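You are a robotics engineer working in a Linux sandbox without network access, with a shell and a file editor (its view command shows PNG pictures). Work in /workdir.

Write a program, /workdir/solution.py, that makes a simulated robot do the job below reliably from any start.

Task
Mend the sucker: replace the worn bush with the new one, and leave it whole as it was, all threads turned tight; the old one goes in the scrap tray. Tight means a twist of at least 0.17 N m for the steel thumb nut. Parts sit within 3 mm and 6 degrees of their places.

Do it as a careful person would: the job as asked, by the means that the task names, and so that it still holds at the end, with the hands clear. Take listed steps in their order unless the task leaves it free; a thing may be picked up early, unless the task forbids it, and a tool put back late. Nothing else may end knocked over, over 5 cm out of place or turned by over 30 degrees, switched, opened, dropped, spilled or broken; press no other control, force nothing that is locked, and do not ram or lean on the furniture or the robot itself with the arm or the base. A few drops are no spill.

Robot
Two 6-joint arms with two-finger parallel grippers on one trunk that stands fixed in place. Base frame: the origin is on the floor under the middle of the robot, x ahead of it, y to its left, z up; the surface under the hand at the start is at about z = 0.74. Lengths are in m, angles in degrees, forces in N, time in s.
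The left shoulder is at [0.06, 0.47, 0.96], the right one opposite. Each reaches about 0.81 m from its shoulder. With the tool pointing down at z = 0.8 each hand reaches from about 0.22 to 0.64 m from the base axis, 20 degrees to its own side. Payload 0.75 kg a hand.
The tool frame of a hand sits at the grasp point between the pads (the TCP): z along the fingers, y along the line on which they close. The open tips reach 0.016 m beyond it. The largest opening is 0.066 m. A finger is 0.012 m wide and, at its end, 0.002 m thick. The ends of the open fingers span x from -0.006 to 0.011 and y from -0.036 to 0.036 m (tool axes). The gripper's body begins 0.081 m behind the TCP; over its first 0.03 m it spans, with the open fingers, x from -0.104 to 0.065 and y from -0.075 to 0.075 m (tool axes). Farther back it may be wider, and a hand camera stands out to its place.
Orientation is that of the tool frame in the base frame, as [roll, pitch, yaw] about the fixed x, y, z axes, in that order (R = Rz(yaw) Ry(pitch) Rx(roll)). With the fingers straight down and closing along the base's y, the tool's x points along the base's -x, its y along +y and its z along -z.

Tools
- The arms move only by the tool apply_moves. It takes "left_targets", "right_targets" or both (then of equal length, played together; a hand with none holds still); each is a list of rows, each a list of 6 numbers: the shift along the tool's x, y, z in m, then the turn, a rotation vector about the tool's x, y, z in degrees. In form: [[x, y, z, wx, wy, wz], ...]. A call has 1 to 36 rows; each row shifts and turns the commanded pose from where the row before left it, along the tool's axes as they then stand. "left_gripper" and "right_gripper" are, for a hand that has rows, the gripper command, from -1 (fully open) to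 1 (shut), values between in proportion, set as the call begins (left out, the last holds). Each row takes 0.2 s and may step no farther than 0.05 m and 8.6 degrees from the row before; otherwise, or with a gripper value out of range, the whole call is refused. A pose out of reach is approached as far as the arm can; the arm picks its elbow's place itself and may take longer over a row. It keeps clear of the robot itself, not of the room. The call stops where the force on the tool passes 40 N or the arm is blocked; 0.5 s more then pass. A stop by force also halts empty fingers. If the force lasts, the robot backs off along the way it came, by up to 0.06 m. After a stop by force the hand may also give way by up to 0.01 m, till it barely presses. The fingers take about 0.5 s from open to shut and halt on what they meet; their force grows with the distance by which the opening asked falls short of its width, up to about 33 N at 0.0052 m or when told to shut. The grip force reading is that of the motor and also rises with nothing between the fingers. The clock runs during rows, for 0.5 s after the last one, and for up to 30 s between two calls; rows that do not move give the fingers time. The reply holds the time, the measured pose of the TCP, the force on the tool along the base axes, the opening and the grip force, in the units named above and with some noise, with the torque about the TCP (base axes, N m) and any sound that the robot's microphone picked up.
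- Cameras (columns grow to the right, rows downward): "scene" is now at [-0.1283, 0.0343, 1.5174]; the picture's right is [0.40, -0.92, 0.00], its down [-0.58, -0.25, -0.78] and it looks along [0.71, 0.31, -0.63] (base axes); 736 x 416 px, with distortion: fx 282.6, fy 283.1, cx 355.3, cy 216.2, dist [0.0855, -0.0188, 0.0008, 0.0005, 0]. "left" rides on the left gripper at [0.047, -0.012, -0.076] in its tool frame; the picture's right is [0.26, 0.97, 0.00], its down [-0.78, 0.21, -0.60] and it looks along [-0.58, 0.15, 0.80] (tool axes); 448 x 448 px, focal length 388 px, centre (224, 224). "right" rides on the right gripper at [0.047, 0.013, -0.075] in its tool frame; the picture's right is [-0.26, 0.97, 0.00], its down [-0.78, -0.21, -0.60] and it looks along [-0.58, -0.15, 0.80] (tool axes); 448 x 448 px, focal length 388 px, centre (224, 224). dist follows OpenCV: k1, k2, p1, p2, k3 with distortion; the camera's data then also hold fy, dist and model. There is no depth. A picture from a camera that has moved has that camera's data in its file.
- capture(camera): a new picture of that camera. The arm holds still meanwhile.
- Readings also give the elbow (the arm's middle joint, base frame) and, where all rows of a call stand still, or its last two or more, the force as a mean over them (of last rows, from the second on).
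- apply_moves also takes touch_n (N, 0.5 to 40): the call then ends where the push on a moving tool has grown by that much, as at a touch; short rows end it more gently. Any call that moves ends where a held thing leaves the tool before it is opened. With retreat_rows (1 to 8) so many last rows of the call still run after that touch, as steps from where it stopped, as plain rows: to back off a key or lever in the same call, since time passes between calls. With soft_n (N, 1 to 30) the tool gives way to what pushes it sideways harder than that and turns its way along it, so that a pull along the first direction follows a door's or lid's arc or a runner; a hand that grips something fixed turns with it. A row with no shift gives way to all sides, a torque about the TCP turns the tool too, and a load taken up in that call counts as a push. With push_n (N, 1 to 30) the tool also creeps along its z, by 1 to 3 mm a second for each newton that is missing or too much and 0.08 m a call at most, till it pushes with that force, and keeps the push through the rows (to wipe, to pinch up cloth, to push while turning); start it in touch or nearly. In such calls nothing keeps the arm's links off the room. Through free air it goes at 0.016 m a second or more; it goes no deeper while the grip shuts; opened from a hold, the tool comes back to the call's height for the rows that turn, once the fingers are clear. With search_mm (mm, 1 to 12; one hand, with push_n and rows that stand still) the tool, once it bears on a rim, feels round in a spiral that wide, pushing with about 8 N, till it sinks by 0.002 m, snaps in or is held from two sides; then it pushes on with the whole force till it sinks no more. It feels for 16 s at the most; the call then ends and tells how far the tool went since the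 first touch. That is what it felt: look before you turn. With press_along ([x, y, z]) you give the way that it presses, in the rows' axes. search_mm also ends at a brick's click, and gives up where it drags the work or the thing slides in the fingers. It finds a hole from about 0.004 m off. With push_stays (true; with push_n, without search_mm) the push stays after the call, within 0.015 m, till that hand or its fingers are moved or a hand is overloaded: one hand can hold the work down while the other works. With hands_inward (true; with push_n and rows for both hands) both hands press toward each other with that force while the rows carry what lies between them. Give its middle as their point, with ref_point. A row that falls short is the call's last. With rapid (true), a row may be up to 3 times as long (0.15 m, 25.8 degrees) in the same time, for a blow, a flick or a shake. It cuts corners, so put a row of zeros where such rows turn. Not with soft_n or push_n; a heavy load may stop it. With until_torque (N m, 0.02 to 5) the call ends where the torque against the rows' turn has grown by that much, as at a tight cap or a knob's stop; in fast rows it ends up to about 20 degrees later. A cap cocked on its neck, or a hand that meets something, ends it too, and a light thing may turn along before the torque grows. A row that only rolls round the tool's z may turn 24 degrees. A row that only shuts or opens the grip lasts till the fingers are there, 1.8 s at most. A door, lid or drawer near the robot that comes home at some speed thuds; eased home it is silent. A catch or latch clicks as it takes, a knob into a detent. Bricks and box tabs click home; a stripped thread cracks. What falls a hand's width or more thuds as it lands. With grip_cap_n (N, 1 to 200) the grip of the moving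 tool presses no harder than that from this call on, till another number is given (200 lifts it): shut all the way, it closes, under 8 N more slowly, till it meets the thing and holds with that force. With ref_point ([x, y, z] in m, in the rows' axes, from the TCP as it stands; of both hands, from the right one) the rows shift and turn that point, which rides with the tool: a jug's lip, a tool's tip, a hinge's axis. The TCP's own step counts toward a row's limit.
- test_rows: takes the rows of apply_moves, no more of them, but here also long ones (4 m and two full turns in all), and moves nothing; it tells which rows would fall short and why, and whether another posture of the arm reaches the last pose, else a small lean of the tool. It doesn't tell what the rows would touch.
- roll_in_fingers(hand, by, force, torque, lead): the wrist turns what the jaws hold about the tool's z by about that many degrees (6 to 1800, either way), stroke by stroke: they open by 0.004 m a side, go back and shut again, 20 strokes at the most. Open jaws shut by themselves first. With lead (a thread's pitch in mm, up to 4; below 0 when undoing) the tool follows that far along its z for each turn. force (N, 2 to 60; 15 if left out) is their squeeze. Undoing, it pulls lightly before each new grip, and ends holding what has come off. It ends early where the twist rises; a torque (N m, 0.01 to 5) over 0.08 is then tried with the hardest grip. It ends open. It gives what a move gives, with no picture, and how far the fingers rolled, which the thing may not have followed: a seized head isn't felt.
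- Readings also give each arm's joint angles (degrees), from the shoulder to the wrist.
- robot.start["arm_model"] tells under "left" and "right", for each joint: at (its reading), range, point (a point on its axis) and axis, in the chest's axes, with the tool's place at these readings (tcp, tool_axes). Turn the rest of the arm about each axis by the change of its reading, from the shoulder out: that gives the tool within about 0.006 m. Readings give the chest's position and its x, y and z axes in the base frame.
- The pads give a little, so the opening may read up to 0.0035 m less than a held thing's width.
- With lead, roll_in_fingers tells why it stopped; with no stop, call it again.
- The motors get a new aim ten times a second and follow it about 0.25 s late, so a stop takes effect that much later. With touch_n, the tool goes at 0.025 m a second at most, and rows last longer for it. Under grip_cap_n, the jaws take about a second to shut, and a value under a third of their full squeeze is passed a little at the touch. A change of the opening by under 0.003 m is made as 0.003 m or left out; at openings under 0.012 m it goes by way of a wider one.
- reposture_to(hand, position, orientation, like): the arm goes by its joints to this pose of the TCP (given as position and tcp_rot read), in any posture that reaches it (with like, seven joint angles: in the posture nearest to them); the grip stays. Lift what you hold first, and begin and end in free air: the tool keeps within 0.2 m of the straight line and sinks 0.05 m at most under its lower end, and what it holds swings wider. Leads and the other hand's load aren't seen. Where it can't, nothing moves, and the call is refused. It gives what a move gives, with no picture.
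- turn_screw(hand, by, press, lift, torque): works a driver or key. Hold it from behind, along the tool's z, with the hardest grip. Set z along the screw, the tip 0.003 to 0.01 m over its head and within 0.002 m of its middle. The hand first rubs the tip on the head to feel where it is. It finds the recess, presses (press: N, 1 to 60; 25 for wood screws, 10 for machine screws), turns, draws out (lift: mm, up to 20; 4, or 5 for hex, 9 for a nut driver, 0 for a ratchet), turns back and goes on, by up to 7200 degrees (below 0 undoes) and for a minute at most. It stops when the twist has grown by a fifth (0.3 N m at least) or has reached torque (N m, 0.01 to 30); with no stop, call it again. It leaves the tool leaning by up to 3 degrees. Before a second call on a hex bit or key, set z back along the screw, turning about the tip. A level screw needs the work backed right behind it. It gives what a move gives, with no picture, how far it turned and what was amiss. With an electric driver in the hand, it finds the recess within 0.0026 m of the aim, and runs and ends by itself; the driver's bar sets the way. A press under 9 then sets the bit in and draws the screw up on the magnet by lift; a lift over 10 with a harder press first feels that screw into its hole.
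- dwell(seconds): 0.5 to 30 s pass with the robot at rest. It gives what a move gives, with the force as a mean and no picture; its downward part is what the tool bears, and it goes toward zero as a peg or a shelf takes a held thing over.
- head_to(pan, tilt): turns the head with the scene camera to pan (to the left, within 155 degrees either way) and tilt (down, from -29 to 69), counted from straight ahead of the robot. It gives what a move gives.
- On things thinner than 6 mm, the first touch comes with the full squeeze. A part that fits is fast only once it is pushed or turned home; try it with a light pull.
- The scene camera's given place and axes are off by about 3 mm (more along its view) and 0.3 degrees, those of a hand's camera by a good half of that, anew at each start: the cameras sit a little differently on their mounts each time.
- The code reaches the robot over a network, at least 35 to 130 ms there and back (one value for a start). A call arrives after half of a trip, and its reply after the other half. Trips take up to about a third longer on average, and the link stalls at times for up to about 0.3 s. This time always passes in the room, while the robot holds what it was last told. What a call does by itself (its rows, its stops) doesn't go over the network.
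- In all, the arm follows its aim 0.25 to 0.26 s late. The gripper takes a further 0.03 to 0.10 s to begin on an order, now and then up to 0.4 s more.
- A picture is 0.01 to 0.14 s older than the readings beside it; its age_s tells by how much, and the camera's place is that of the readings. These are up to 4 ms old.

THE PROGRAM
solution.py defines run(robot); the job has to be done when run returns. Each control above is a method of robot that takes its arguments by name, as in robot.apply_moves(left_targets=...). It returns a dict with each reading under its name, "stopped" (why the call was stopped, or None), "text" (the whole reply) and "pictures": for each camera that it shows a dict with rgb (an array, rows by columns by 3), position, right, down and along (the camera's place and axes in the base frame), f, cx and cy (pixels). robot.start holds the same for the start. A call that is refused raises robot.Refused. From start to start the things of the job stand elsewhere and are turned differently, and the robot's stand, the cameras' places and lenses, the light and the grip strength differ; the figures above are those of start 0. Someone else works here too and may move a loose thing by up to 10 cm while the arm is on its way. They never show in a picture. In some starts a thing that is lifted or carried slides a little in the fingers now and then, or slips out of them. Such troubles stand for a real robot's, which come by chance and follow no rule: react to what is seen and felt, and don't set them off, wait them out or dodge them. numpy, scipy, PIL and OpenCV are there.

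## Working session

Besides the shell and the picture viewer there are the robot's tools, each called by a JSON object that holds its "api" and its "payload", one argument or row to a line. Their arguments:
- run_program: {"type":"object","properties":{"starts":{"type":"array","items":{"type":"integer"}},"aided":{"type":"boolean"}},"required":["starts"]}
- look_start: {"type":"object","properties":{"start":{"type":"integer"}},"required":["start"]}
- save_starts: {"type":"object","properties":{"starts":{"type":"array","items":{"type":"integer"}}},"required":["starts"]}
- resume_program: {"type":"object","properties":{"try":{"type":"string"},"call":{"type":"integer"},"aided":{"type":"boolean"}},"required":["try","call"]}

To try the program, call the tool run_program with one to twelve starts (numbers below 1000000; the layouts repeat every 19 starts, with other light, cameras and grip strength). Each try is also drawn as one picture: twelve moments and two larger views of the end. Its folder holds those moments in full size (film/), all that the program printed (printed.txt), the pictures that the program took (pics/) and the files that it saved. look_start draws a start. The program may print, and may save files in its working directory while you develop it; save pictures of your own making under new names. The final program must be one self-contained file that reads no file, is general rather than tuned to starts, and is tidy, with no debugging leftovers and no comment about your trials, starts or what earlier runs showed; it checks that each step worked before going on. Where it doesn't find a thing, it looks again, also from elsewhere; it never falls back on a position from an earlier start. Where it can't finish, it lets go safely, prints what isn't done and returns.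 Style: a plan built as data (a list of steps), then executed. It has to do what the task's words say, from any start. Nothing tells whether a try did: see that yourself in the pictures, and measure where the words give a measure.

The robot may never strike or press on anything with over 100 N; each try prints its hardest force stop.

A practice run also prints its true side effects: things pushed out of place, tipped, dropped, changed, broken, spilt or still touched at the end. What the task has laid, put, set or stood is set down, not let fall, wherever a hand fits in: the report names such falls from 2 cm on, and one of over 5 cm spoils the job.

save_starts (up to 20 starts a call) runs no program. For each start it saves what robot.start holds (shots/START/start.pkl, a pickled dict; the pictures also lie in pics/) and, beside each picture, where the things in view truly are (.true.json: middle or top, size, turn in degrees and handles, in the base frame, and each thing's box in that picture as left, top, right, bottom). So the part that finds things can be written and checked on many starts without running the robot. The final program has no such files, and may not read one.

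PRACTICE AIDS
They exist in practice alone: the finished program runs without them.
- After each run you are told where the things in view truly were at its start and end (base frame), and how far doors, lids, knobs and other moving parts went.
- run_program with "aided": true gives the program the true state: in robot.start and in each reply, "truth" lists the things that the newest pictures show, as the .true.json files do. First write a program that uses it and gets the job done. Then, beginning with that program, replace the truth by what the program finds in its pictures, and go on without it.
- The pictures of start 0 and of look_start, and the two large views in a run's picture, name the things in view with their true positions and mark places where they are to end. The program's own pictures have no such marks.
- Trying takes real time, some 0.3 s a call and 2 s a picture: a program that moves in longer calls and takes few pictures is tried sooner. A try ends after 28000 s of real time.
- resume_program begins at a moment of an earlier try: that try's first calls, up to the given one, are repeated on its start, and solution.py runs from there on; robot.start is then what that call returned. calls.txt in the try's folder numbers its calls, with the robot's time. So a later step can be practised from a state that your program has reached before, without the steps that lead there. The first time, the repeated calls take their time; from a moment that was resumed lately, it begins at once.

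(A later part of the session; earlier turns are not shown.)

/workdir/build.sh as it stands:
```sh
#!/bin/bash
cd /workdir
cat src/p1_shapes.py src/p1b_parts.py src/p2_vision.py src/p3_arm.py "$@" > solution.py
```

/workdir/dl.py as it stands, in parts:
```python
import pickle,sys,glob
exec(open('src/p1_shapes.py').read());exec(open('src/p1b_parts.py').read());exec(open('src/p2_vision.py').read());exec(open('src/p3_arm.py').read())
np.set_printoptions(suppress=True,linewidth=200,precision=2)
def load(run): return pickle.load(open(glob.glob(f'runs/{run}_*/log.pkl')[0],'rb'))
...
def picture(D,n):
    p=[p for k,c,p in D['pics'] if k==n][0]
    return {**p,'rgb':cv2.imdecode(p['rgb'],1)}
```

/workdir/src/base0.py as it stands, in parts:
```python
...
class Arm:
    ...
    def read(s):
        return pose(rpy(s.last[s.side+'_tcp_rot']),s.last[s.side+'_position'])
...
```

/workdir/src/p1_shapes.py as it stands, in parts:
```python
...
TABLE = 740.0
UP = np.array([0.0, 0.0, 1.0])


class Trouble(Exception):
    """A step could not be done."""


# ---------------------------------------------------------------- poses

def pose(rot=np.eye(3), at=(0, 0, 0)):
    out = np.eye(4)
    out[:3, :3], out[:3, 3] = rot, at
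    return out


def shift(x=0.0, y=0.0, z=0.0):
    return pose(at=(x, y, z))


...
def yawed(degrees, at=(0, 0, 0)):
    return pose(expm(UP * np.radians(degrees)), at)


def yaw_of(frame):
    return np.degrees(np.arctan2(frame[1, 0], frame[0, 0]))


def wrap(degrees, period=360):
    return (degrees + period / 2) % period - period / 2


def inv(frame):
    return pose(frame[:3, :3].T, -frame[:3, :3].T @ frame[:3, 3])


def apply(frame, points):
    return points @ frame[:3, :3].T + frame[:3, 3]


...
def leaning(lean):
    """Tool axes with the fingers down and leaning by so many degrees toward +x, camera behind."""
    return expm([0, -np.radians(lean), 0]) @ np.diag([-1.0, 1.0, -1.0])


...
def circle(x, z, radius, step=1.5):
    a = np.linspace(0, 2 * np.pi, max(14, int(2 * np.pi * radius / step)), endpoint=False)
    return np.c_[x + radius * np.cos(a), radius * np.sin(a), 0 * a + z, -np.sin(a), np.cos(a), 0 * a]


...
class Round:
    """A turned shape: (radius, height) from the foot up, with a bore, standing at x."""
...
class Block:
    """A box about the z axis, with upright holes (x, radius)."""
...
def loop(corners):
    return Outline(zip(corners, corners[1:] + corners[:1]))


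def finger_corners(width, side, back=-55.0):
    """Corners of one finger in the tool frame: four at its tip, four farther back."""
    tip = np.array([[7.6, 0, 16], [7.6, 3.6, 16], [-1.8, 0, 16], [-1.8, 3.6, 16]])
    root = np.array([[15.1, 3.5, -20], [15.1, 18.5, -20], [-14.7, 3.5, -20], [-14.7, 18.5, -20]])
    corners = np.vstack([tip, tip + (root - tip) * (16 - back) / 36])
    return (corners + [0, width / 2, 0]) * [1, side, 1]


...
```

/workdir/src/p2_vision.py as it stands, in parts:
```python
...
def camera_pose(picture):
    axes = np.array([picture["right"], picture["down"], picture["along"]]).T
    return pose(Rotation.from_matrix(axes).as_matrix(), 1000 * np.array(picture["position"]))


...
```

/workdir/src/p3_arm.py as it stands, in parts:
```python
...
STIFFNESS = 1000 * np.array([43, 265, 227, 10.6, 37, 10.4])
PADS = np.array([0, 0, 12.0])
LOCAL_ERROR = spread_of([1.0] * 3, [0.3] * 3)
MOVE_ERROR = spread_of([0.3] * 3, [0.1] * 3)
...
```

View /workdir/v/a.png

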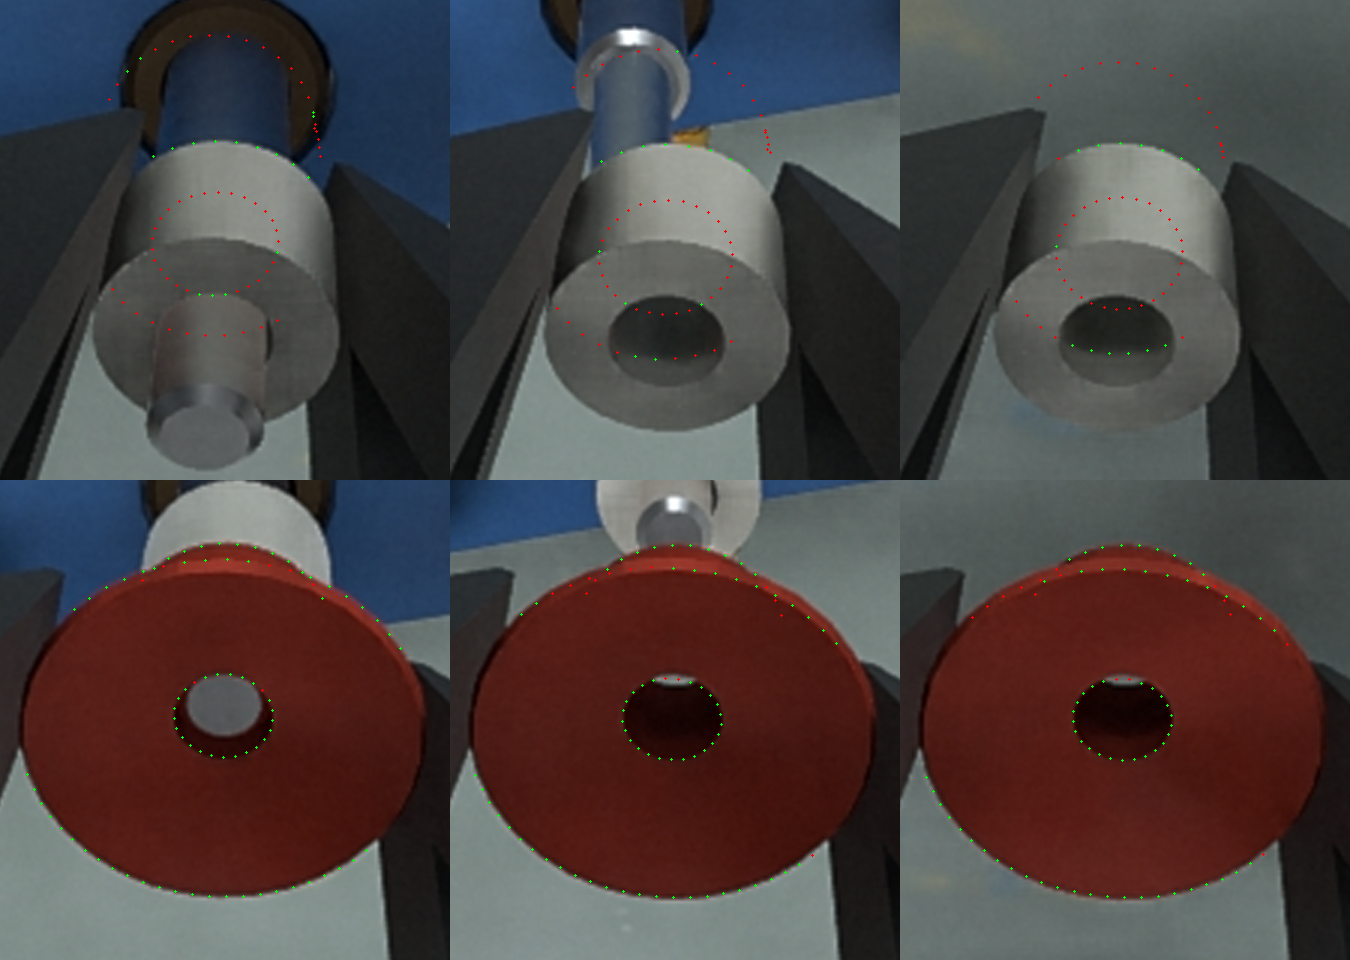

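```bash
cd /workdir && cat > src/p1b_parts.py <<'EOF'


# ---------------------------------------------------------------- the sucker and its parts
# The sucker's frame: on the bench under the piston, x along the cover plate, the label facing -y.
# A part's frame: at the middle of its foot.

STUD_X, STUD_TOP, PISTON_TOP, THREAD_LENGTH, THREAD_PITCH = 45.0, 78.6, 109.0, 6.0, 1.0
BODY = [Block(59.8, 24, 16.7, 50, [(0, 12.5)]), Block(64.2, 27.2, 0, 16.7), Block(86.5, 11.5, 0, 6.2),
        loop([(-35, -24.1, 23), (35, -24.1, 23), (35, -24.1, 43), (-35, -24.1, 43)])]
BODY += [Round([(6.9, 50), (6.9, 60.4), (2.8, 60.5), (2.8, STUD_TOP - 0.9), (1.9, STUD_TOP)], x=x)
         for x in (-STUD_X, STUD_X)]
PISTON = [Round([(6, 14), (6, 68.6), (5, 69.6), (4, 69.7), (4, 92), (3, 93)])]
CUP = [Round([(9.3, 0), (9.3, 10), (16, 15), (16, 16.6)], 4.0, mouth=12.2)]
RING = [Round([(9.05, 0), (9.05, 13.2)], 4.3)]
NUT = [Round([(11.8, 0), (11.8, 12.1)], 3.1)]
PLATE = [Block(58, 19, 0, 7.6, [(0, 10.5), (-STUD_X, 3.5), (STUD_X, 3.5)])]
BUSH = [Round([(12, 0), (12, 12), (17, 12.1), (17, 22.1), (9.9, 22.2), (9.9, 30)], 6.5)]

# What the hand has to keep clear of: (x, y, half length, half width, rounding, top).
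BODY_BULK = [(0, 0, 64, 27, 0, 17), (0, 0, 87, 12, 0, 11), (0, 0, 60, 24, 0, 50), (0, 0, 2, 36, 4, 42)]
BODY_BULK += [(x, 0, 0, 0, radius, top) for x in (-STUD_X, STUD_X) for radius, top in ((7, 61), (3, 79))]
TRAY_BULK = [(0, 0, 0, 0, 75, 26)]
TRAY_FLOOR = TABLE + 4


class Part:
    """A part: its shapes and colour, where the pads take it, its seat, and the top of its pin."""

    def __init__(self, name, shapes, colour, width, grip_height, height, seat, pin_top, bulk=None):
        self.name, self.shapes, self.colour = name, shapes, colour
        self.width, self.grip_height, self.height = width, grip_height, height
        self.seat, self.pin_top = seat, pin_top
        self.round = isinstance(shapes[0], Round)
        self.bulk = bulk or [(0, 0, 0, 0, width / 2, height)]
        self.radius = max(row[2] + row[4] for row in self.bulk)
        self.middle = UP * height / 2
        self.place = None
        self.seated = True

    def hold(self, lean):
        """The part's pose in the tool frame when it is taken with the fingers leaning so."""
        rot = leaning(lean)
        return inv(pose(rot, UP * self.grip_height - rot @ (PADS + [0.5 if self.round else 2.5, 0, 0])))

    def face(self):
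        """Points on the part's upper face."""
        if self.round:
            return circle(0, self.height, (self.shapes[0].r[-1] + self.shapes[0].bore) / 2)[:, :3]
        return np.array([(x, y, self.height) for x in range(-50, 51, 10) for y in (-14, 14)], float)


def make_parts():
    parts = [Part("piston", PISTON, plain, 8, 88, 93, shift(z=16), 50, [(0, 0, 0, 0, 6, 70), (0, 0, 0, 0, 4, 93)]),
             Part("cup", CUP, red, 32, 12, 16.6, shift(z=99), PISTON_TOP),
             Part("ring", RING, plain, 18, 8, 13.2, shift(z=85.6), PISTON_TOP),
             Part("first nut", NUT, plain, 23.6, 7.5, 12.1, shift(-STUD_X, 0, 68.1), STUD_TOP),
             Part("second nut", NUT, plain, 23.6, 7.5, 12.1, shift(STUD_X, 0, 68.1), STUD_TOP),
             Part("plate", PLATE, blue, 38, 5.5, 7.6, shift(z=60.5), PISTON_TOP, [(0, 0, 58, 19, 0, 8)]),
             Part("worn bush", BUSH, brown, 34, 18, 30, shift(z=38), PISTON_TOP),
             Part("new bush", BUSH, brass, 34, 18, 30, shift(z=38), PISTON_TOP)]
    parts[-1].seated = False
    return {part.name: part for part in parts}


def hand_points(opening):
    """Points on the fingers and on the underside of the gripper, in the tool frame."""
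    corners = [finger_corners(opening, side) for side in (-1, 1)]
    ends = np.vstack([np.stack([c[:4], c[4:]], 1) for c in corners])
    ends = np.vstack([ends, (ends[[0, 1, 4, 5]] + ends[[2, 3, 6, 7]]) / 2])
    points = [np.linspace(tip, root, 15) for tip, root in ends]
    for x0, x1, half, z in ((-30, 30, 75, -81), (30, 66, 30, -70), (-104, -30, 35, -88)):
        points.append([(x, y, z) for x in np.linspace(x0, x1, 7) for y in np.linspace(-half, half, half // 5)])
    return np.vstack(points)


def distance_to(points, obstacles):
    """How far each point is from the nearest of the obstacles, given as (bulk, place)."""
    out = np.full(len(points), np.inf)
    for bulk, place in obstacles:
        local = apply(inv(place), points)
        for x, y, half_x, half_y, rounding, top in bulk:
            aside = np.maximum(np.abs(local[:, :2] - [x, y]) - [half_x, half_y], 0)
            aside = np.maximum(np.hypot(*aside.T) - rounding, 0)
            out = np.minimum(out, np.hypot(aside, np.maximum(local[:, 2] - top, 0)))
    return out
EOF
python - <<'EOF'
s=open('/workdir/src/p1_shapes.py').read()
s=s.replace("UP = np.array([0.0, 0.0, 1.0])\n","UP = np.array([0.0, 0.0, 1.0])\nPADS = np.array([0.0, 0.0, 12.0])\n")
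s=s.replace('''    """A step could not be done."""
''','''    """A step could not be done."""


class Slip(Trouble):
    """The part has left the fingers."""
''')
s+='''

# ---------------------------------------------------------------- colours

def ratios(rgb):
    """Red over green and green over blue, as logarithms."""
    logs = np.log(np.asarray(rgb, np.float32) + 8)
    return logs[..., 0] - logs[..., 1], logs[..., 1] - logs[..., 2]


def red(rgb):
    warm, yellow = ratios(rgb)
    return (warm > 0.45) & (yellow < 0.6 * warm)


def blue(rgb):
    warm, yellow = ratios(rgb)
    return (warm + yellow < -0.45) & (yellow < -0.15)


def brass(rgb):
    warm, yellow = ratios(rgb)
    return (yellow > 0.4) & (warm > 0.05) & (warm < 0.8 * yellow)


def brown(rgb):
    warm, yellow = ratios(rgb)
    return (warm + yellow > 0.3) & (np.asarray(rgb)[..., 0] < 150) & ~red(rgb)


def plain(rgb):
    return ~(red(rgb) | blue(rgb) | brass(rgb))
'''
open('/workdir/src/p1_shapes.py','w').write(s)
s=open('/workdir/src/p3_arm.py').read()
s=s.replace("PADS = np.array([0, 0, 12.0])\n","")
open('/workdir/src/p3_arm.py','w').write(s)
EOF
cat > src/p2b_scene.py <<'EOF'


# ---------------------------------------------------------------- the scene camera

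class Scene:
    """One picture of the scene camera, resampled as maps of level planes."""

    CELL = 3.0
    GRID = np.stack(np.meshgrid(np.arange(120, 900, CELL), np.arange(-450, 700, CELL), indexing="ij"), -1)

    def __init__(self, picture):
        self.rgb, self.camera = picture["rgb"], camera_pose(picture)
        self.lens = np.array([[picture["f"], 0, picture["cx"] - 0.5],
                              [0, picture.get("fy", picture["f"]), picture["cy"] - 0.5], [0, 0, 1]])
        self.distortion = np.array(picture.get("dist", np.zeros(5)), float)

    def colours(self, points):
        """The colours seen at a two-dimensional array of points."""
        seen = apply(inv(self.camera), points.reshape(-1, 3))
        pixels = cv2.projectPoints(seen, np.zeros(3), np.zeros(3), self.lens, self.distortion)[0]
        pixels = pixels.reshape(*points.shape[:2], 2).astype(np.float32)
        return cv2.remap(self.rgb, pixels[..., 0], pixels[..., 1], cv2.INTER_LINEAR)

    def plane(self, height):
        return self.colours(np.dstack([self.GRID, np.full(self.GRID.shape[:2], TABLE + height)]))

    def patches(self, colour, height, least, most):
        """The points of each patch of a colour whose area on a plane lies between two bounds."""
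        count, labels, stats, _ = cv2.connectedComponentsWithStats(colour(self.plane(height)).astype(np.uint8))
        return [self.GRID[labels == k] for k in range(1, count) if least < stats[k, 4] * self.CELL ** 2 < most]

    def suckers(self):
        """Likely poses of the sucker, the best first: a red cup over a blue plate."""
        plate = np.array([(x, y, z) for x in range(-56, 57, 8) for y, z in ((-19, 63), (-15, 68), (15, 68))], float)
        beside = np.array([(x, y, 66) for x in range(-56, 57, 16) for y in (-32, 30)] +
                          [(x, y, 66) for x in (-68, 68) for y in range(-16, 17, 8)], float)
        found = []
        for cup in self.patches(red, 112, 300, 2500):
            places = [yawed(yaw, [*cup.mean(0) + (x, y), TABLE])
                      for yaw in range(-180, 0, 2) for x in (-6, -3, 0, 3, 6) for y in (-6, -3, 0, 3, 6)]
            inner, outer = (np.clip(-sum(ratios(self.colours(np.array([apply(p, points) for p in places])))), 0, 1)
                            for points in (plate, beside))
            merit = inner.mean(1) - outer.mean(1)
            found.append((merit.max(), places[merit.argmax()]))
        return [place for merit, place in sorted(found, key=lambda pair: -pair[0]) if merit > 0.1]

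    def trays(self):
        """Places of red patches of the scrap tray's size, the largest first."""
        patches = sorted(self.patches(red, 14, 6000, 25000), key=len, reverse=True)
        middles = [cv2.minAreaRect(patch.astype(np.float32))[0] for patch in patches]
        return [shift(x, y, TABLE) for x, y in middles]

    def bushes(self):
        return [shift(*patch.mean(0), TABLE) for patch in self.patches(brass, 20, 250, 2200)]

    def room(self):
        """For each cell of the grid, how far the bare bench reaches round it."""
        logs = np.log(cv2.medianBlur(self.plane(0), 5).astype(np.float32) + 8)
        smooth = np.linalg.norm([cv2.Sobel(logs, cv2.CV_32F, *d) / 8 for d in ((1, 0), (0, 1))], axis=(0, 3)) < 0.045
        count, labels = cv2.connectedComponents(smooth.astype(np.uint8), connectivity=4)
        ahead = (np.abs(self.GRID - [400, 150]) < [130, 250]).all(2) & smooth
        bench = labels == np.bincount(labels[ahead], minlength=1).argmax()
        count, labels, stats, _ = cv2.connectedComponentsWithStats((~bench).astype(np.uint8))
        bench |= stats[labels, 4] < 30
        return cv2.distanceTransform(np.pad(bench, 1).astype(np.uint8), cv2.DIST_L2, 5)[1:-1, 1:-1] * self.CELL
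EOF
sed -i 's#src/p2_vision.py#src/p2_vision.py src/p2b_scene.py#' build.sh
sed -i "s#exec(open('src/p3_arm.py').read())#exec(open('src/p2b_scene.py').read());exec(open('src/p3_arm.py').read())#" dl.py
cat > t8.py <<'EOF'
from dl import *
import json,time
ims=[]
for s in range(19):
    st=pickle.load(open(f'shots/{s}/start.pkl','rb'));S=Scene(st['pictures']['scene'])
    T=json.load(open(glob.glob(f'shots/{s}/pics/*scene.true.json')[0]));T=T if isinstance(T,list) else T['things']
    T={t['name']:t for t in T if 'centre' in t}
    t=time.time();su=S.suckers();tr=S.trays();bu=S.bushes();room=S.room();t=time.time()-t
    c=lambda n:1000*np.array(T[n]['centre'][:2]) if n in T else np.zeros(2)
    print(s,len(su),su[0][:2,3]-c('blue cover plate'),round(wrap(yaw_of(su[0])-T['blue cover plate']['yaw'])),'tray',[np.round(p[:2,3]-c('scrap tray')) for p in tr],'bush',[np.round(p[:2,3]-c('new bush')) for p in bu],round(t,1))
    im=S.plane(0)[...,::-1].copy();im[room>40]//=2;im[room==0,2]=255;ims.append(cv2.resize(im[::-1,::-1],None,fx=.75,fy=.75))
ims.append(0*ims[0])
cv2.imwrite('v/a.png',np.vstack([np.hstack(ims[i:i+5]) for i in range(0,20,5)]))
EOF
python t8.py
```

```text
0 1 [-5.52  3.  ] 1 tray [array([3., 4.])] bush [array([-4., -1.])] 0.3
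1 1 [-3.06 -3.41] -4 tray [array([ 1., -2.])] bush [array([-6., -0.])] 0.2
2 1 [-3.55  7.92] -1 tray [array([3., 7.])] bush [array([-4.,  3.])] 0.3
3 1 [ 3.68 -0.09] 0 tray [array([ 2., -2.])] bush [array([-2., -0.]), array([309., 390.])] 0.3
4 1 [1.45 7.15] 0 tray [array([4., 4.])] bush [array([-4.,  6.])] 0.4
5 1 [2.54 0.12] -2 tray [array([4., 3.])] bush [array([-2.,  1.])] 0.3
6 1 [-9.27  3.8 ] 0 tray [array([-2.,  4.])] bush [array([-15.,   3.])] 0.3
7 1 [-2.97 -6.62] -2 tray [array([-0., -2.])] bush [array([877., 670.])] 0.2
8 1 [-3.98 -1.78] 0 tray [array([-1., -1.])] bush [array([-9., -1.]), array([413., 527.])] 0.3
9 1 [-2.81  0.8 ] -1 tray [array([ 5., -2.])] bush [array([-2., -5.])] 0.2
10 1 [0.8  1.91] 0 tray [array([1., 1.])] bush [] 0.3
11 1 [ 1.03 -4.31] 0 tray [array([ 3., -3.])] bush [array([  1., -10.]), array([273., 550.])] 0.3
12 1 [1.47 0.24] 0 tray [array([ 2., -1.])] bush [array([-4., -2.])] 0.3
13 1 [-0.43  1.73] -2 tray [array([1., 2.])] bush [array([-6.,  0.])] 0.3
14 1 [2.57 0.37] 1 tray [array([ 6., -5.])] bush [array([-5., -3.])] 0.3
15 1 [ 4.32 -1.3 ] 0 tray [array([ 4., -2.])] bush [array([-1., -5.])] 0.4
16 1 [4.79 1.53] -2 tray [array([2., 2.])] bush [array([-1.,  2.]), array([421., 493.])] 0.4
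17 1 [7.53 0.39] -2 tray [array([ 9., -0.])] bush [array([ 1., -0.])] 0.2
18 1 [-9.31 -5.66] -2 tray [array([-5., -3.])] bush [array([-15., -10.]), array([245., 352.])] 0.3
```

```bash
cd /workdir && ls -la . src && cat build.sh && cat src/p1_shapes.py src/p1b_parts.py
```

```text
.:
total 136
drwxr-xr-x  8 agent agent  4096 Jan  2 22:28 .
drwxr-xr-x 22 root  root   4096 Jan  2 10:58 ..
-rw-r--r--  1 agent agent  1850 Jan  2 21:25 ba.py
-rw-r--r--  1 agent agent  2593 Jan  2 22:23 ba2.py
-rwxr-xr-x  1 agent agent   129 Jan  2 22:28 build.sh
-rw-r--r--  1 agent agent  1341 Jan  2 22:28 dl.py
-rw-r--r--  1 agent agent   708 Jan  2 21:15 mont.py
drwxr-xr-x  2 agent agent  4096 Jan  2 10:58 pics
drwxr-xr-x 15 agent agent  4096 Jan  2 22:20 runs
drwxr-xr-x 21 agent agent  4096 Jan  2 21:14 shots
-rw-r--r--  1 agent agent 41496 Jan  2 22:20 solution.py
drwxr-xr-x  2 agent agent  4096 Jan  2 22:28 src
drwxr-xr-x  3 agent agent  4096 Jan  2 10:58 start0
-rw-r--r--  1 agent agent   508 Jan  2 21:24 t1.py
-rw-r--r--  1 agent agent  2905 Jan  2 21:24 t2.py
-rw-r--r--  1 agent agent   888 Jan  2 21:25 t3.py
-rw-r--r--  1 agent agent  2117 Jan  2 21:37 t4.py
-rw-r--r--  1 agent agent  1208 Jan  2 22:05 t5.py
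-rw-r--r--  1 agent agent   524 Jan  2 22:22 t6.py
-rw-r--r--  1 agent agent  1640 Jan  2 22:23 t7.py
-rw-r--r--  1 agent agent   935 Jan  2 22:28 t8.py
-rw-r--r--  1 agent agent   802 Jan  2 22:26 t9.py
drwxr-xr-x  2 agent agent  4096 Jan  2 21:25 v

src:
total 92
drwxr-xr-x 2 agent agent  4096 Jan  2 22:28 .
drwxr-xr-x 8 agent agent  4096 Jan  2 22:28 ..
-rw-r--r-- 1 agent agent  2959 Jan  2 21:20 base0.py
-rw-r--r-- 1 agent agent  3344 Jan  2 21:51 dev.py
-rw-r--r-- 1 agent agent  1209 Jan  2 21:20 e1.py
-rw-r--r-- 1 agent agent  2131 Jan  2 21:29 e2.py
-rw-r--r-- 1 agent agent  7142 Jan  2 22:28 p1_shapes.py
-rw-r--r-- 1 agent agent  4640 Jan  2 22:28 p1b_parts.py
-rw-r--r-- 1 agent agent  8880 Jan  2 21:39 p2_vision.py
-rw-r--r-- 1 agent agent  3847 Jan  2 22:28 p2b_scene.py
-rw-r--r-- 1 agent agent 14861 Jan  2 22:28 p3_arm.py
-rw-r--r-- 1 agent agent  5898 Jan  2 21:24 vis0.py
-rw-r--r-- 1 agent agent  1338 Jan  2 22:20 x1.py
-rw-r--r-- 1 agent agent  4385 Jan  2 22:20 x_job0.py
#!/bin/bash
cd /workdir
cat src/p1_shapes.py src/p1b_parts.py src/p2_vision.py src/p2b_scene.py src/p3_arm.py "$@" > solution.py
"""Mend the sucker: strip it, swap the worn bush for the new one, and build it up again.

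Lengths are in mm. The arm's readings are corrected by fitting edge models of the sucker and its
parts to the hand camera's pictures; contact is told by the hand falling behind its command.
"""
import cv2
import numpy as np
from scipy.spatial.transform import Rotation

TABLE = 740.0
UP = np.array([0.0, 0.0, 1.0])
PADS = np.array([0.0, 0.0, 12.0])


class Trouble(Exception):
    """A step could not be done."""


class Slip(Trouble):
    """The part has left the fingers."""


# ---------------------------------------------------------------- poses

def pose(rot=np.eye(3), at=(0, 0, 0)):
    out = np.eye(4)
    out[:3, :3], out[:3, 3] = rot, at
    return out


def shift(x=0.0, y=0.0, z=0.0):
    return pose(at=(x, y, z))


def expm(vector):
    return cv2.Rodrigues(np.asarray(vector, float))[0]


def logm(rot):
    return Rotation.from_matrix(rot).as_rotvec()


def yawed(degrees, at=(0, 0, 0)):
    return pose(expm(UP * np.radians(degrees)), at)


def yaw_of(frame):
    return np.degrees(np.arctan2(frame[1, 0], frame[0, 0]))


def wrap(degrees, period=360):
    return (degrees + period / 2) % period - period / 2


def inv(frame):
    return pose(frame[:3, :3].T, -frame[:3, :3].T @ frame[:3, 3])


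def apply(frame, points):
    return points @ frame[:3, :3].T + frame[:3, 3]


def twist(step, about):
    """The motion by step (shift, rotation vector) about a point."""
    rot = expm(step[3:])
    return pose(rot, about - rot @ about + step[:3])


def nudged(frame, step):
    """The frame moved by step (shift, rotation vector in world axes) about its own origin."""
    return pose(expm(step[3:]) @ frame[:3, :3], frame[:3, 3] + step[:3])


def gap(to, start):
    """The step that takes start to `to`, as nudged uses it."""
    return np.r_[to[:3, 3] - start[:3, 3], logm(to[:3, :3] @ start[:3, :3].T)]


def leaning(lean):
    """Tool axes with the fingers down and leaning by so many degrees toward +x, camera behind."""
    return expm([0, -np.radians(lean), 0]) @ np.diag([-1.0, 1.0, -1.0])


def cross_matrix(v):
    return np.cross(np.eye(3), v)


# ---------------------------------------------------------------- shapes
# A shape tells which points are inside it, and lists its edges as rows (point, direction).

def circle(x, z, radius, step=1.5):
    a = np.linspace(0, 2 * np.pi, max(14, int(2 * np.pi * radius / step)), endpoint=False)
    return np.c_[x + radius * np.cos(a), radius * np.sin(a), 0 * a + z, -np.sin(a), np.cos(a), 0 * a]


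def line(a, b, step=2.5):
    a, b = np.array(a, float), np.array(b, float)
    length = np.linalg.norm(b - a)
    n = max(2, int(length / step))
    return np.c_[a + np.outer((np.arange(n) + 0.5) / n, b - a), np.tile((b - a) / length, (n, 1))]


class Round:
    """A turned shape: (radius, height) from the foot up, with a bore, standing at x."""

    def __init__(self, profile, bore=0.0, x=0.0, mouth=None):
        self.r, self.z = np.array(profile, float).T
        self.bore, self.x = bore, x
        self.mouth = self.z[-1] if mouth is None else mouth

    def inside(self, points, margin=0.25):
        r, z = np.hypot(points[..., 0] - self.x, points[..., 1]), points[..., 2]
        outer = np.minimum(np.interp(z - margin, self.z, self.r), np.interp(z + margin, self.z, self.r))
        inner = self.bore + margin if self.bore else -1
        if self.mouth < self.z[-1]:
            inner = np.interp(z + margin, [self.mouth, self.z[-1]], [inner, self.r[-1] - 1])
        return (z > self.z[0] + margin) & (z < self.z[-1] - margin) & (r < outer - margin) & (r > inner)

    def edges(self, eye):
        out = [circle(self.x, z, r) for r, z in zip(self.r, self.z)]
        if self.bore:
            out.append(circle(self.x, self.mouth, self.bore, 1.0))
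        away, bearing = np.hypot(eye[0] - self.x, eye[1]), np.arctan2(eye[1], eye[0] - self.x)
        for r0, r1, z0, z1 in zip(self.r, self.r[1:], self.z, self.z[1:]):
            if z1 - z0 < 1.5:
                continue
            k = (r0 + (r1 - r0) * (eye[2] - z0) / (z1 - z0)) / away
            if abs(k) < 0.98:
                for a in (bearing + np.arccos(k), bearing - np.arccos(k)):
                    c, s = np.cos(a), np.sin(a)
                    out.append(line([self.x + r0 * c, r0 * s, z0], [self.x + r1 * c, r1 * s, z1], 1.2))
        return out


class Block:
    """A box about the z axis, with upright holes (x, radius)."""

    def __init__(self, half_x, half_y, foot, top, holes=()):
        self.low, self.high = np.array([-half_x, -half_y, foot]), np.array([half_x, half_y, top])
        self.holes = holes

    def inside(self, points, margin=0.25):
        out = ((points > self.low + margin) & (points < self.high - margin)).all(-1)
        for x, radius in self.holes:
            out &= np.hypot(points[..., 0] - x, points[..., 1]) > radius + margin
        return out

    def edges(self, eye):
        (x0, y0, foot), (x1, y1, top) = self.low, self.high
        corners = [(x0, y0), (x1, y0), (x1, y1), (x0, y1)]
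        out = [circle(x, top, radius, 1.0) for x, radius in self.holes]
        for p, q in zip(corners, corners[1:] + corners[:1]):
            out += [line([*p, foot], [*q, foot]), line([*p, top], [*q, top]), line([*p, foot], [*p, top])]
        return out


class Outline:
    """Bare edges, given by their ends; they hide nothing."""

    def __init__(self, lines, step=2.0):
        self.lines = [line(a, b, step) for a, b in lines]

    def inside(self, points):
        return np.zeros(points.shape[:-1], bool)

    def edges(self, eye):
        return self.lines


def loop(corners):
    return Outline(zip(corners, corners[1:] + corners[:1]))


def finger_corners(width, side, back=-55.0):
    """Corners of one finger in the tool frame: four at its tip, four farther back."""
    tip = np.array([[7.6, 0, 16], [7.6, 3.6, 16], [-1.8, 0, 16], [-1.8, 3.6, 16]])
    root = np.array([[15.1, 3.5, -20], [15.1, 18.5, -20], [-14.7, 3.5, -20], [-14.7, 18.5, -20]])
    corners = np.vstack([tip, tip + (root - tip) * (16 - back) / 36])
    return (corners + [0, width / 2, 0]) * [1, side, 1]


def finger_outline(width):
    both = [finger_corners(width, side, -20.0) for side in (-1, 1)]
    return Outline([(c[i], c[j]) for c in both for i, j in ((1, 5), (2, 6), (0, 2))], 1.0)



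# ---------------------------------------------------------------- colours

def ratios(rgb):
    """Red over green and green over blue, as logarithms."""
    logs = np.log(np.asarray(rgb, np.float32) + 8)
    return logs[..., 0] - logs[..., 1], logs[..., 1] - logs[..., 2]


def red(rgb):
    warm, yellow = ratios(rgb)
    return (warm > 0.45) & (yellow < 0.6 * warm)


def blue(rgb):
    warm, yellow = ratios(rgb)
    return (warm + yellow < -0.45) & (yellow < -0.15)


def brass(rgb):
    warm, yellow = ratios(rgb)
    return (yellow > 0.4) & (warm > 0.05) & (warm < 0.8 * yellow)


def brown(rgb):
    warm, yellow = ratios(rgb)
    return (warm + yellow > 0.3) & (np.asarray(rgb)[..., 0] < 150) & ~red(rgb)


def plain(rgb):
    return ~(red(rgb) | blue(rgb) | brass(rgb))


# ---------------------------------------------------------------- the sucker and its parts
# The sucker's frame: on the bench under the piston, x along the cover plate, the label facing -y.
# A part's frame: at the middle of its foot.

STUD_X, STUD_TOP, PISTON_TOP, THREAD_LENGTH, THREAD_PITCH = 45.0, 78.6, 109.0, 6.0, 1.0
BODY = [Block(59.8, 24, 16.7, 50, [(0, 12.5)]), Block(64.2, 27.2, 0, 16.7), Block(86.5, 11.5, 0, 6.2),
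        loop([(-35, -24.1, 23), (35, -24.1, 23), (35, -24.1, 43), (-35, -24.1, 43)])]
BODY += [Round([(6.9, 50), (6.9, 60.4), (2.8, 60.5), (2.8, STUD_TOP - 0.9), (1.9, STUD_TOP)], x=x)
         for x in (-STUD_X, STUD_X)]
PISTON = [Round([(6, 14), (6, 68.6), (5, 69.6), (4, 69.7), (4, 92), (3, 93)])]
CUP = [Round([(9.3, 0), (9.3, 10), (16, 15), (16, 16.6)], 4.0, mouth=12.2)]
RING = [Round([(9.05, 0), (9.05, 13.2)], 4.3)]
NUT = [Round([(11.8, 0), (11.8, 12.1)], 3.1)]
PLATE = [Block(58, 19, 0, 7.6, [(0, 10.5), (-STUD_X, 3.5), (STUD_X, 3.5)])]
BUSH = [Round([(12, 0), (12, 12), (17, 12.1), (17, 22.1), (9.9, 22.2), (9.9, 30)], 6.5)]

# What the hand has to keep clear of: (x, y, half length, half width, rounding, top).
BODY_BULK = [(0, 0, 64, 27, 0, 17), (0, 0, 87, 12, 0, 11), (0, 0, 60, 24, 0, 50), (0, 0, 2, 36, 4, 42)]
BODY_BULK += [(x, 0, 0, 0, radius, top) for x in (-STUD_X, STUD_X) for radius, top in ((7, 61), (3, 79))]
TRAY_BULK = [(0, 0, 0, 0, 75, 26)]
TRAY_FLOOR = TABLE + 4


class Part:
    """A part: its shapes and colour, where the pads take it, its seat, and the top of its pin."""

    def __init__(self, name, shapes, colour, width, grip_height, height, seat, pin_top, bulk=None):
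        self.name, self.shapes, self.colour = name, shapes, colour
        self.width, self.grip_height, self.height = width, grip_height, height
        self.seat, self.pin_top = seat, pin_top
        self.round = isinstance(shapes[0], Round)
        self.bulk = bulk or [(0, 0, 0, 0, width / 2, height)]
        self.radius = max(row[2] + row[4] for row in self.bulk)
        self.middle = UP * height / 2
        self.place = None
        self.seated = True

    def hold(self, lean):
        """The part's pose in the tool frame when it is taken with the fingers leaning so."""
        rot = leaning(lean)
        return inv(pose(rot, UP * self.grip_height - rot @ (PADS + [0.5 if self.round else 2.5, 0, 0])))

    def face(self):
        """Points on the part's upper face."""
        if self.round:
            return circle(0, self.height, (self.shapes[0].r[-1] + self.shapes[0].bore) / 2)[:, :3]
        return np.array([(x, y, self.height) for x in range(-50, 51, 10) for y in (-14, 14)], float)


def make_parts():
    parts = [Part("piston", PISTON, plain, 8, 88, 93, shift(z=16), 50, [(0, 0, 0, 0, 6, 70), (0, 0, 0, 0, 4, 93)]),
             Part("cup", CUP, red, 32, 12, 16.6, shift(z=99), PISTON_TOP),
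             Part("ring", RING, plain, 18, 8, 13.2, shift(z=85.6), PISTON_TOP),
             Part("first nut", NUT, plain, 23.6, 7.5, 12.1, shift(-STUD_X, 0, 68.1), STUD_TOP),
             Part("second nut", NUT, plain, 23.6, 7.5, 12.1, shift(STUD_X, 0, 68.1), STUD_TOP),
             Part("plate", PLATE, blue, 38, 5.5, 7.6, shift(z=60.5), PISTON_TOP, [(0, 0, 58, 19, 0, 8)]),
             Part("worn bush", BUSH, brown, 34, 18, 30, shift(z=38), PISTON_TOP),
             Part("new bush", BUSH, brass, 34, 18, 30, shift(z=38), PISTON_TOP)]
    parts[-1].seated = False
    return {part.name: part for part in parts}


def hand_points(opening):
    """Points on the fingers and on the underside of the gripper, in the tool frame."""
    corners = [finger_corners(opening, side) for side in (-1, 1)]
    ends = np.vstack([np.stack([c[:4], c[4:]], 1) for c in corners])
    ends = np.vstack([ends, (ends[[0, 1, 4, 5]] + ends[[2, 3, 6, 7]]) / 2])
    points = [np.linspace(tip, root, 15) for tip, root in ends]
    for x0, x1, half, z in ((-30, 30, 75, -81), (30, 66, 30, -70), (-104, -30, 35, -88)):
        points.append([(x, y, z) for x in np.linspace(x0, x1, 7) for y in np.linspace(-half, half, half // 5)])
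    return np.vstack(points)


def distance_to(points, obstacles):
    """How far each point is from the nearest of the obstacles, given as (bulk, place)."""
    out = np.full(len(points), np.inf)
    for bulk, place in obstacles:
        local = apply(inv(place), points)
        for x, y, half_x, half_y, rounding, top in bulk:
            aside = np.maximum(np.abs(local[:, :2] - [x, y]) - [half_x, half_y], 0)
            aside = np.maximum(np.hypot(*aside.T) - rounding, 0)
            out = np.minimum(out, np.hypot(aside, np.maximum(local[:, 2] - top, 0)))
    return out
```

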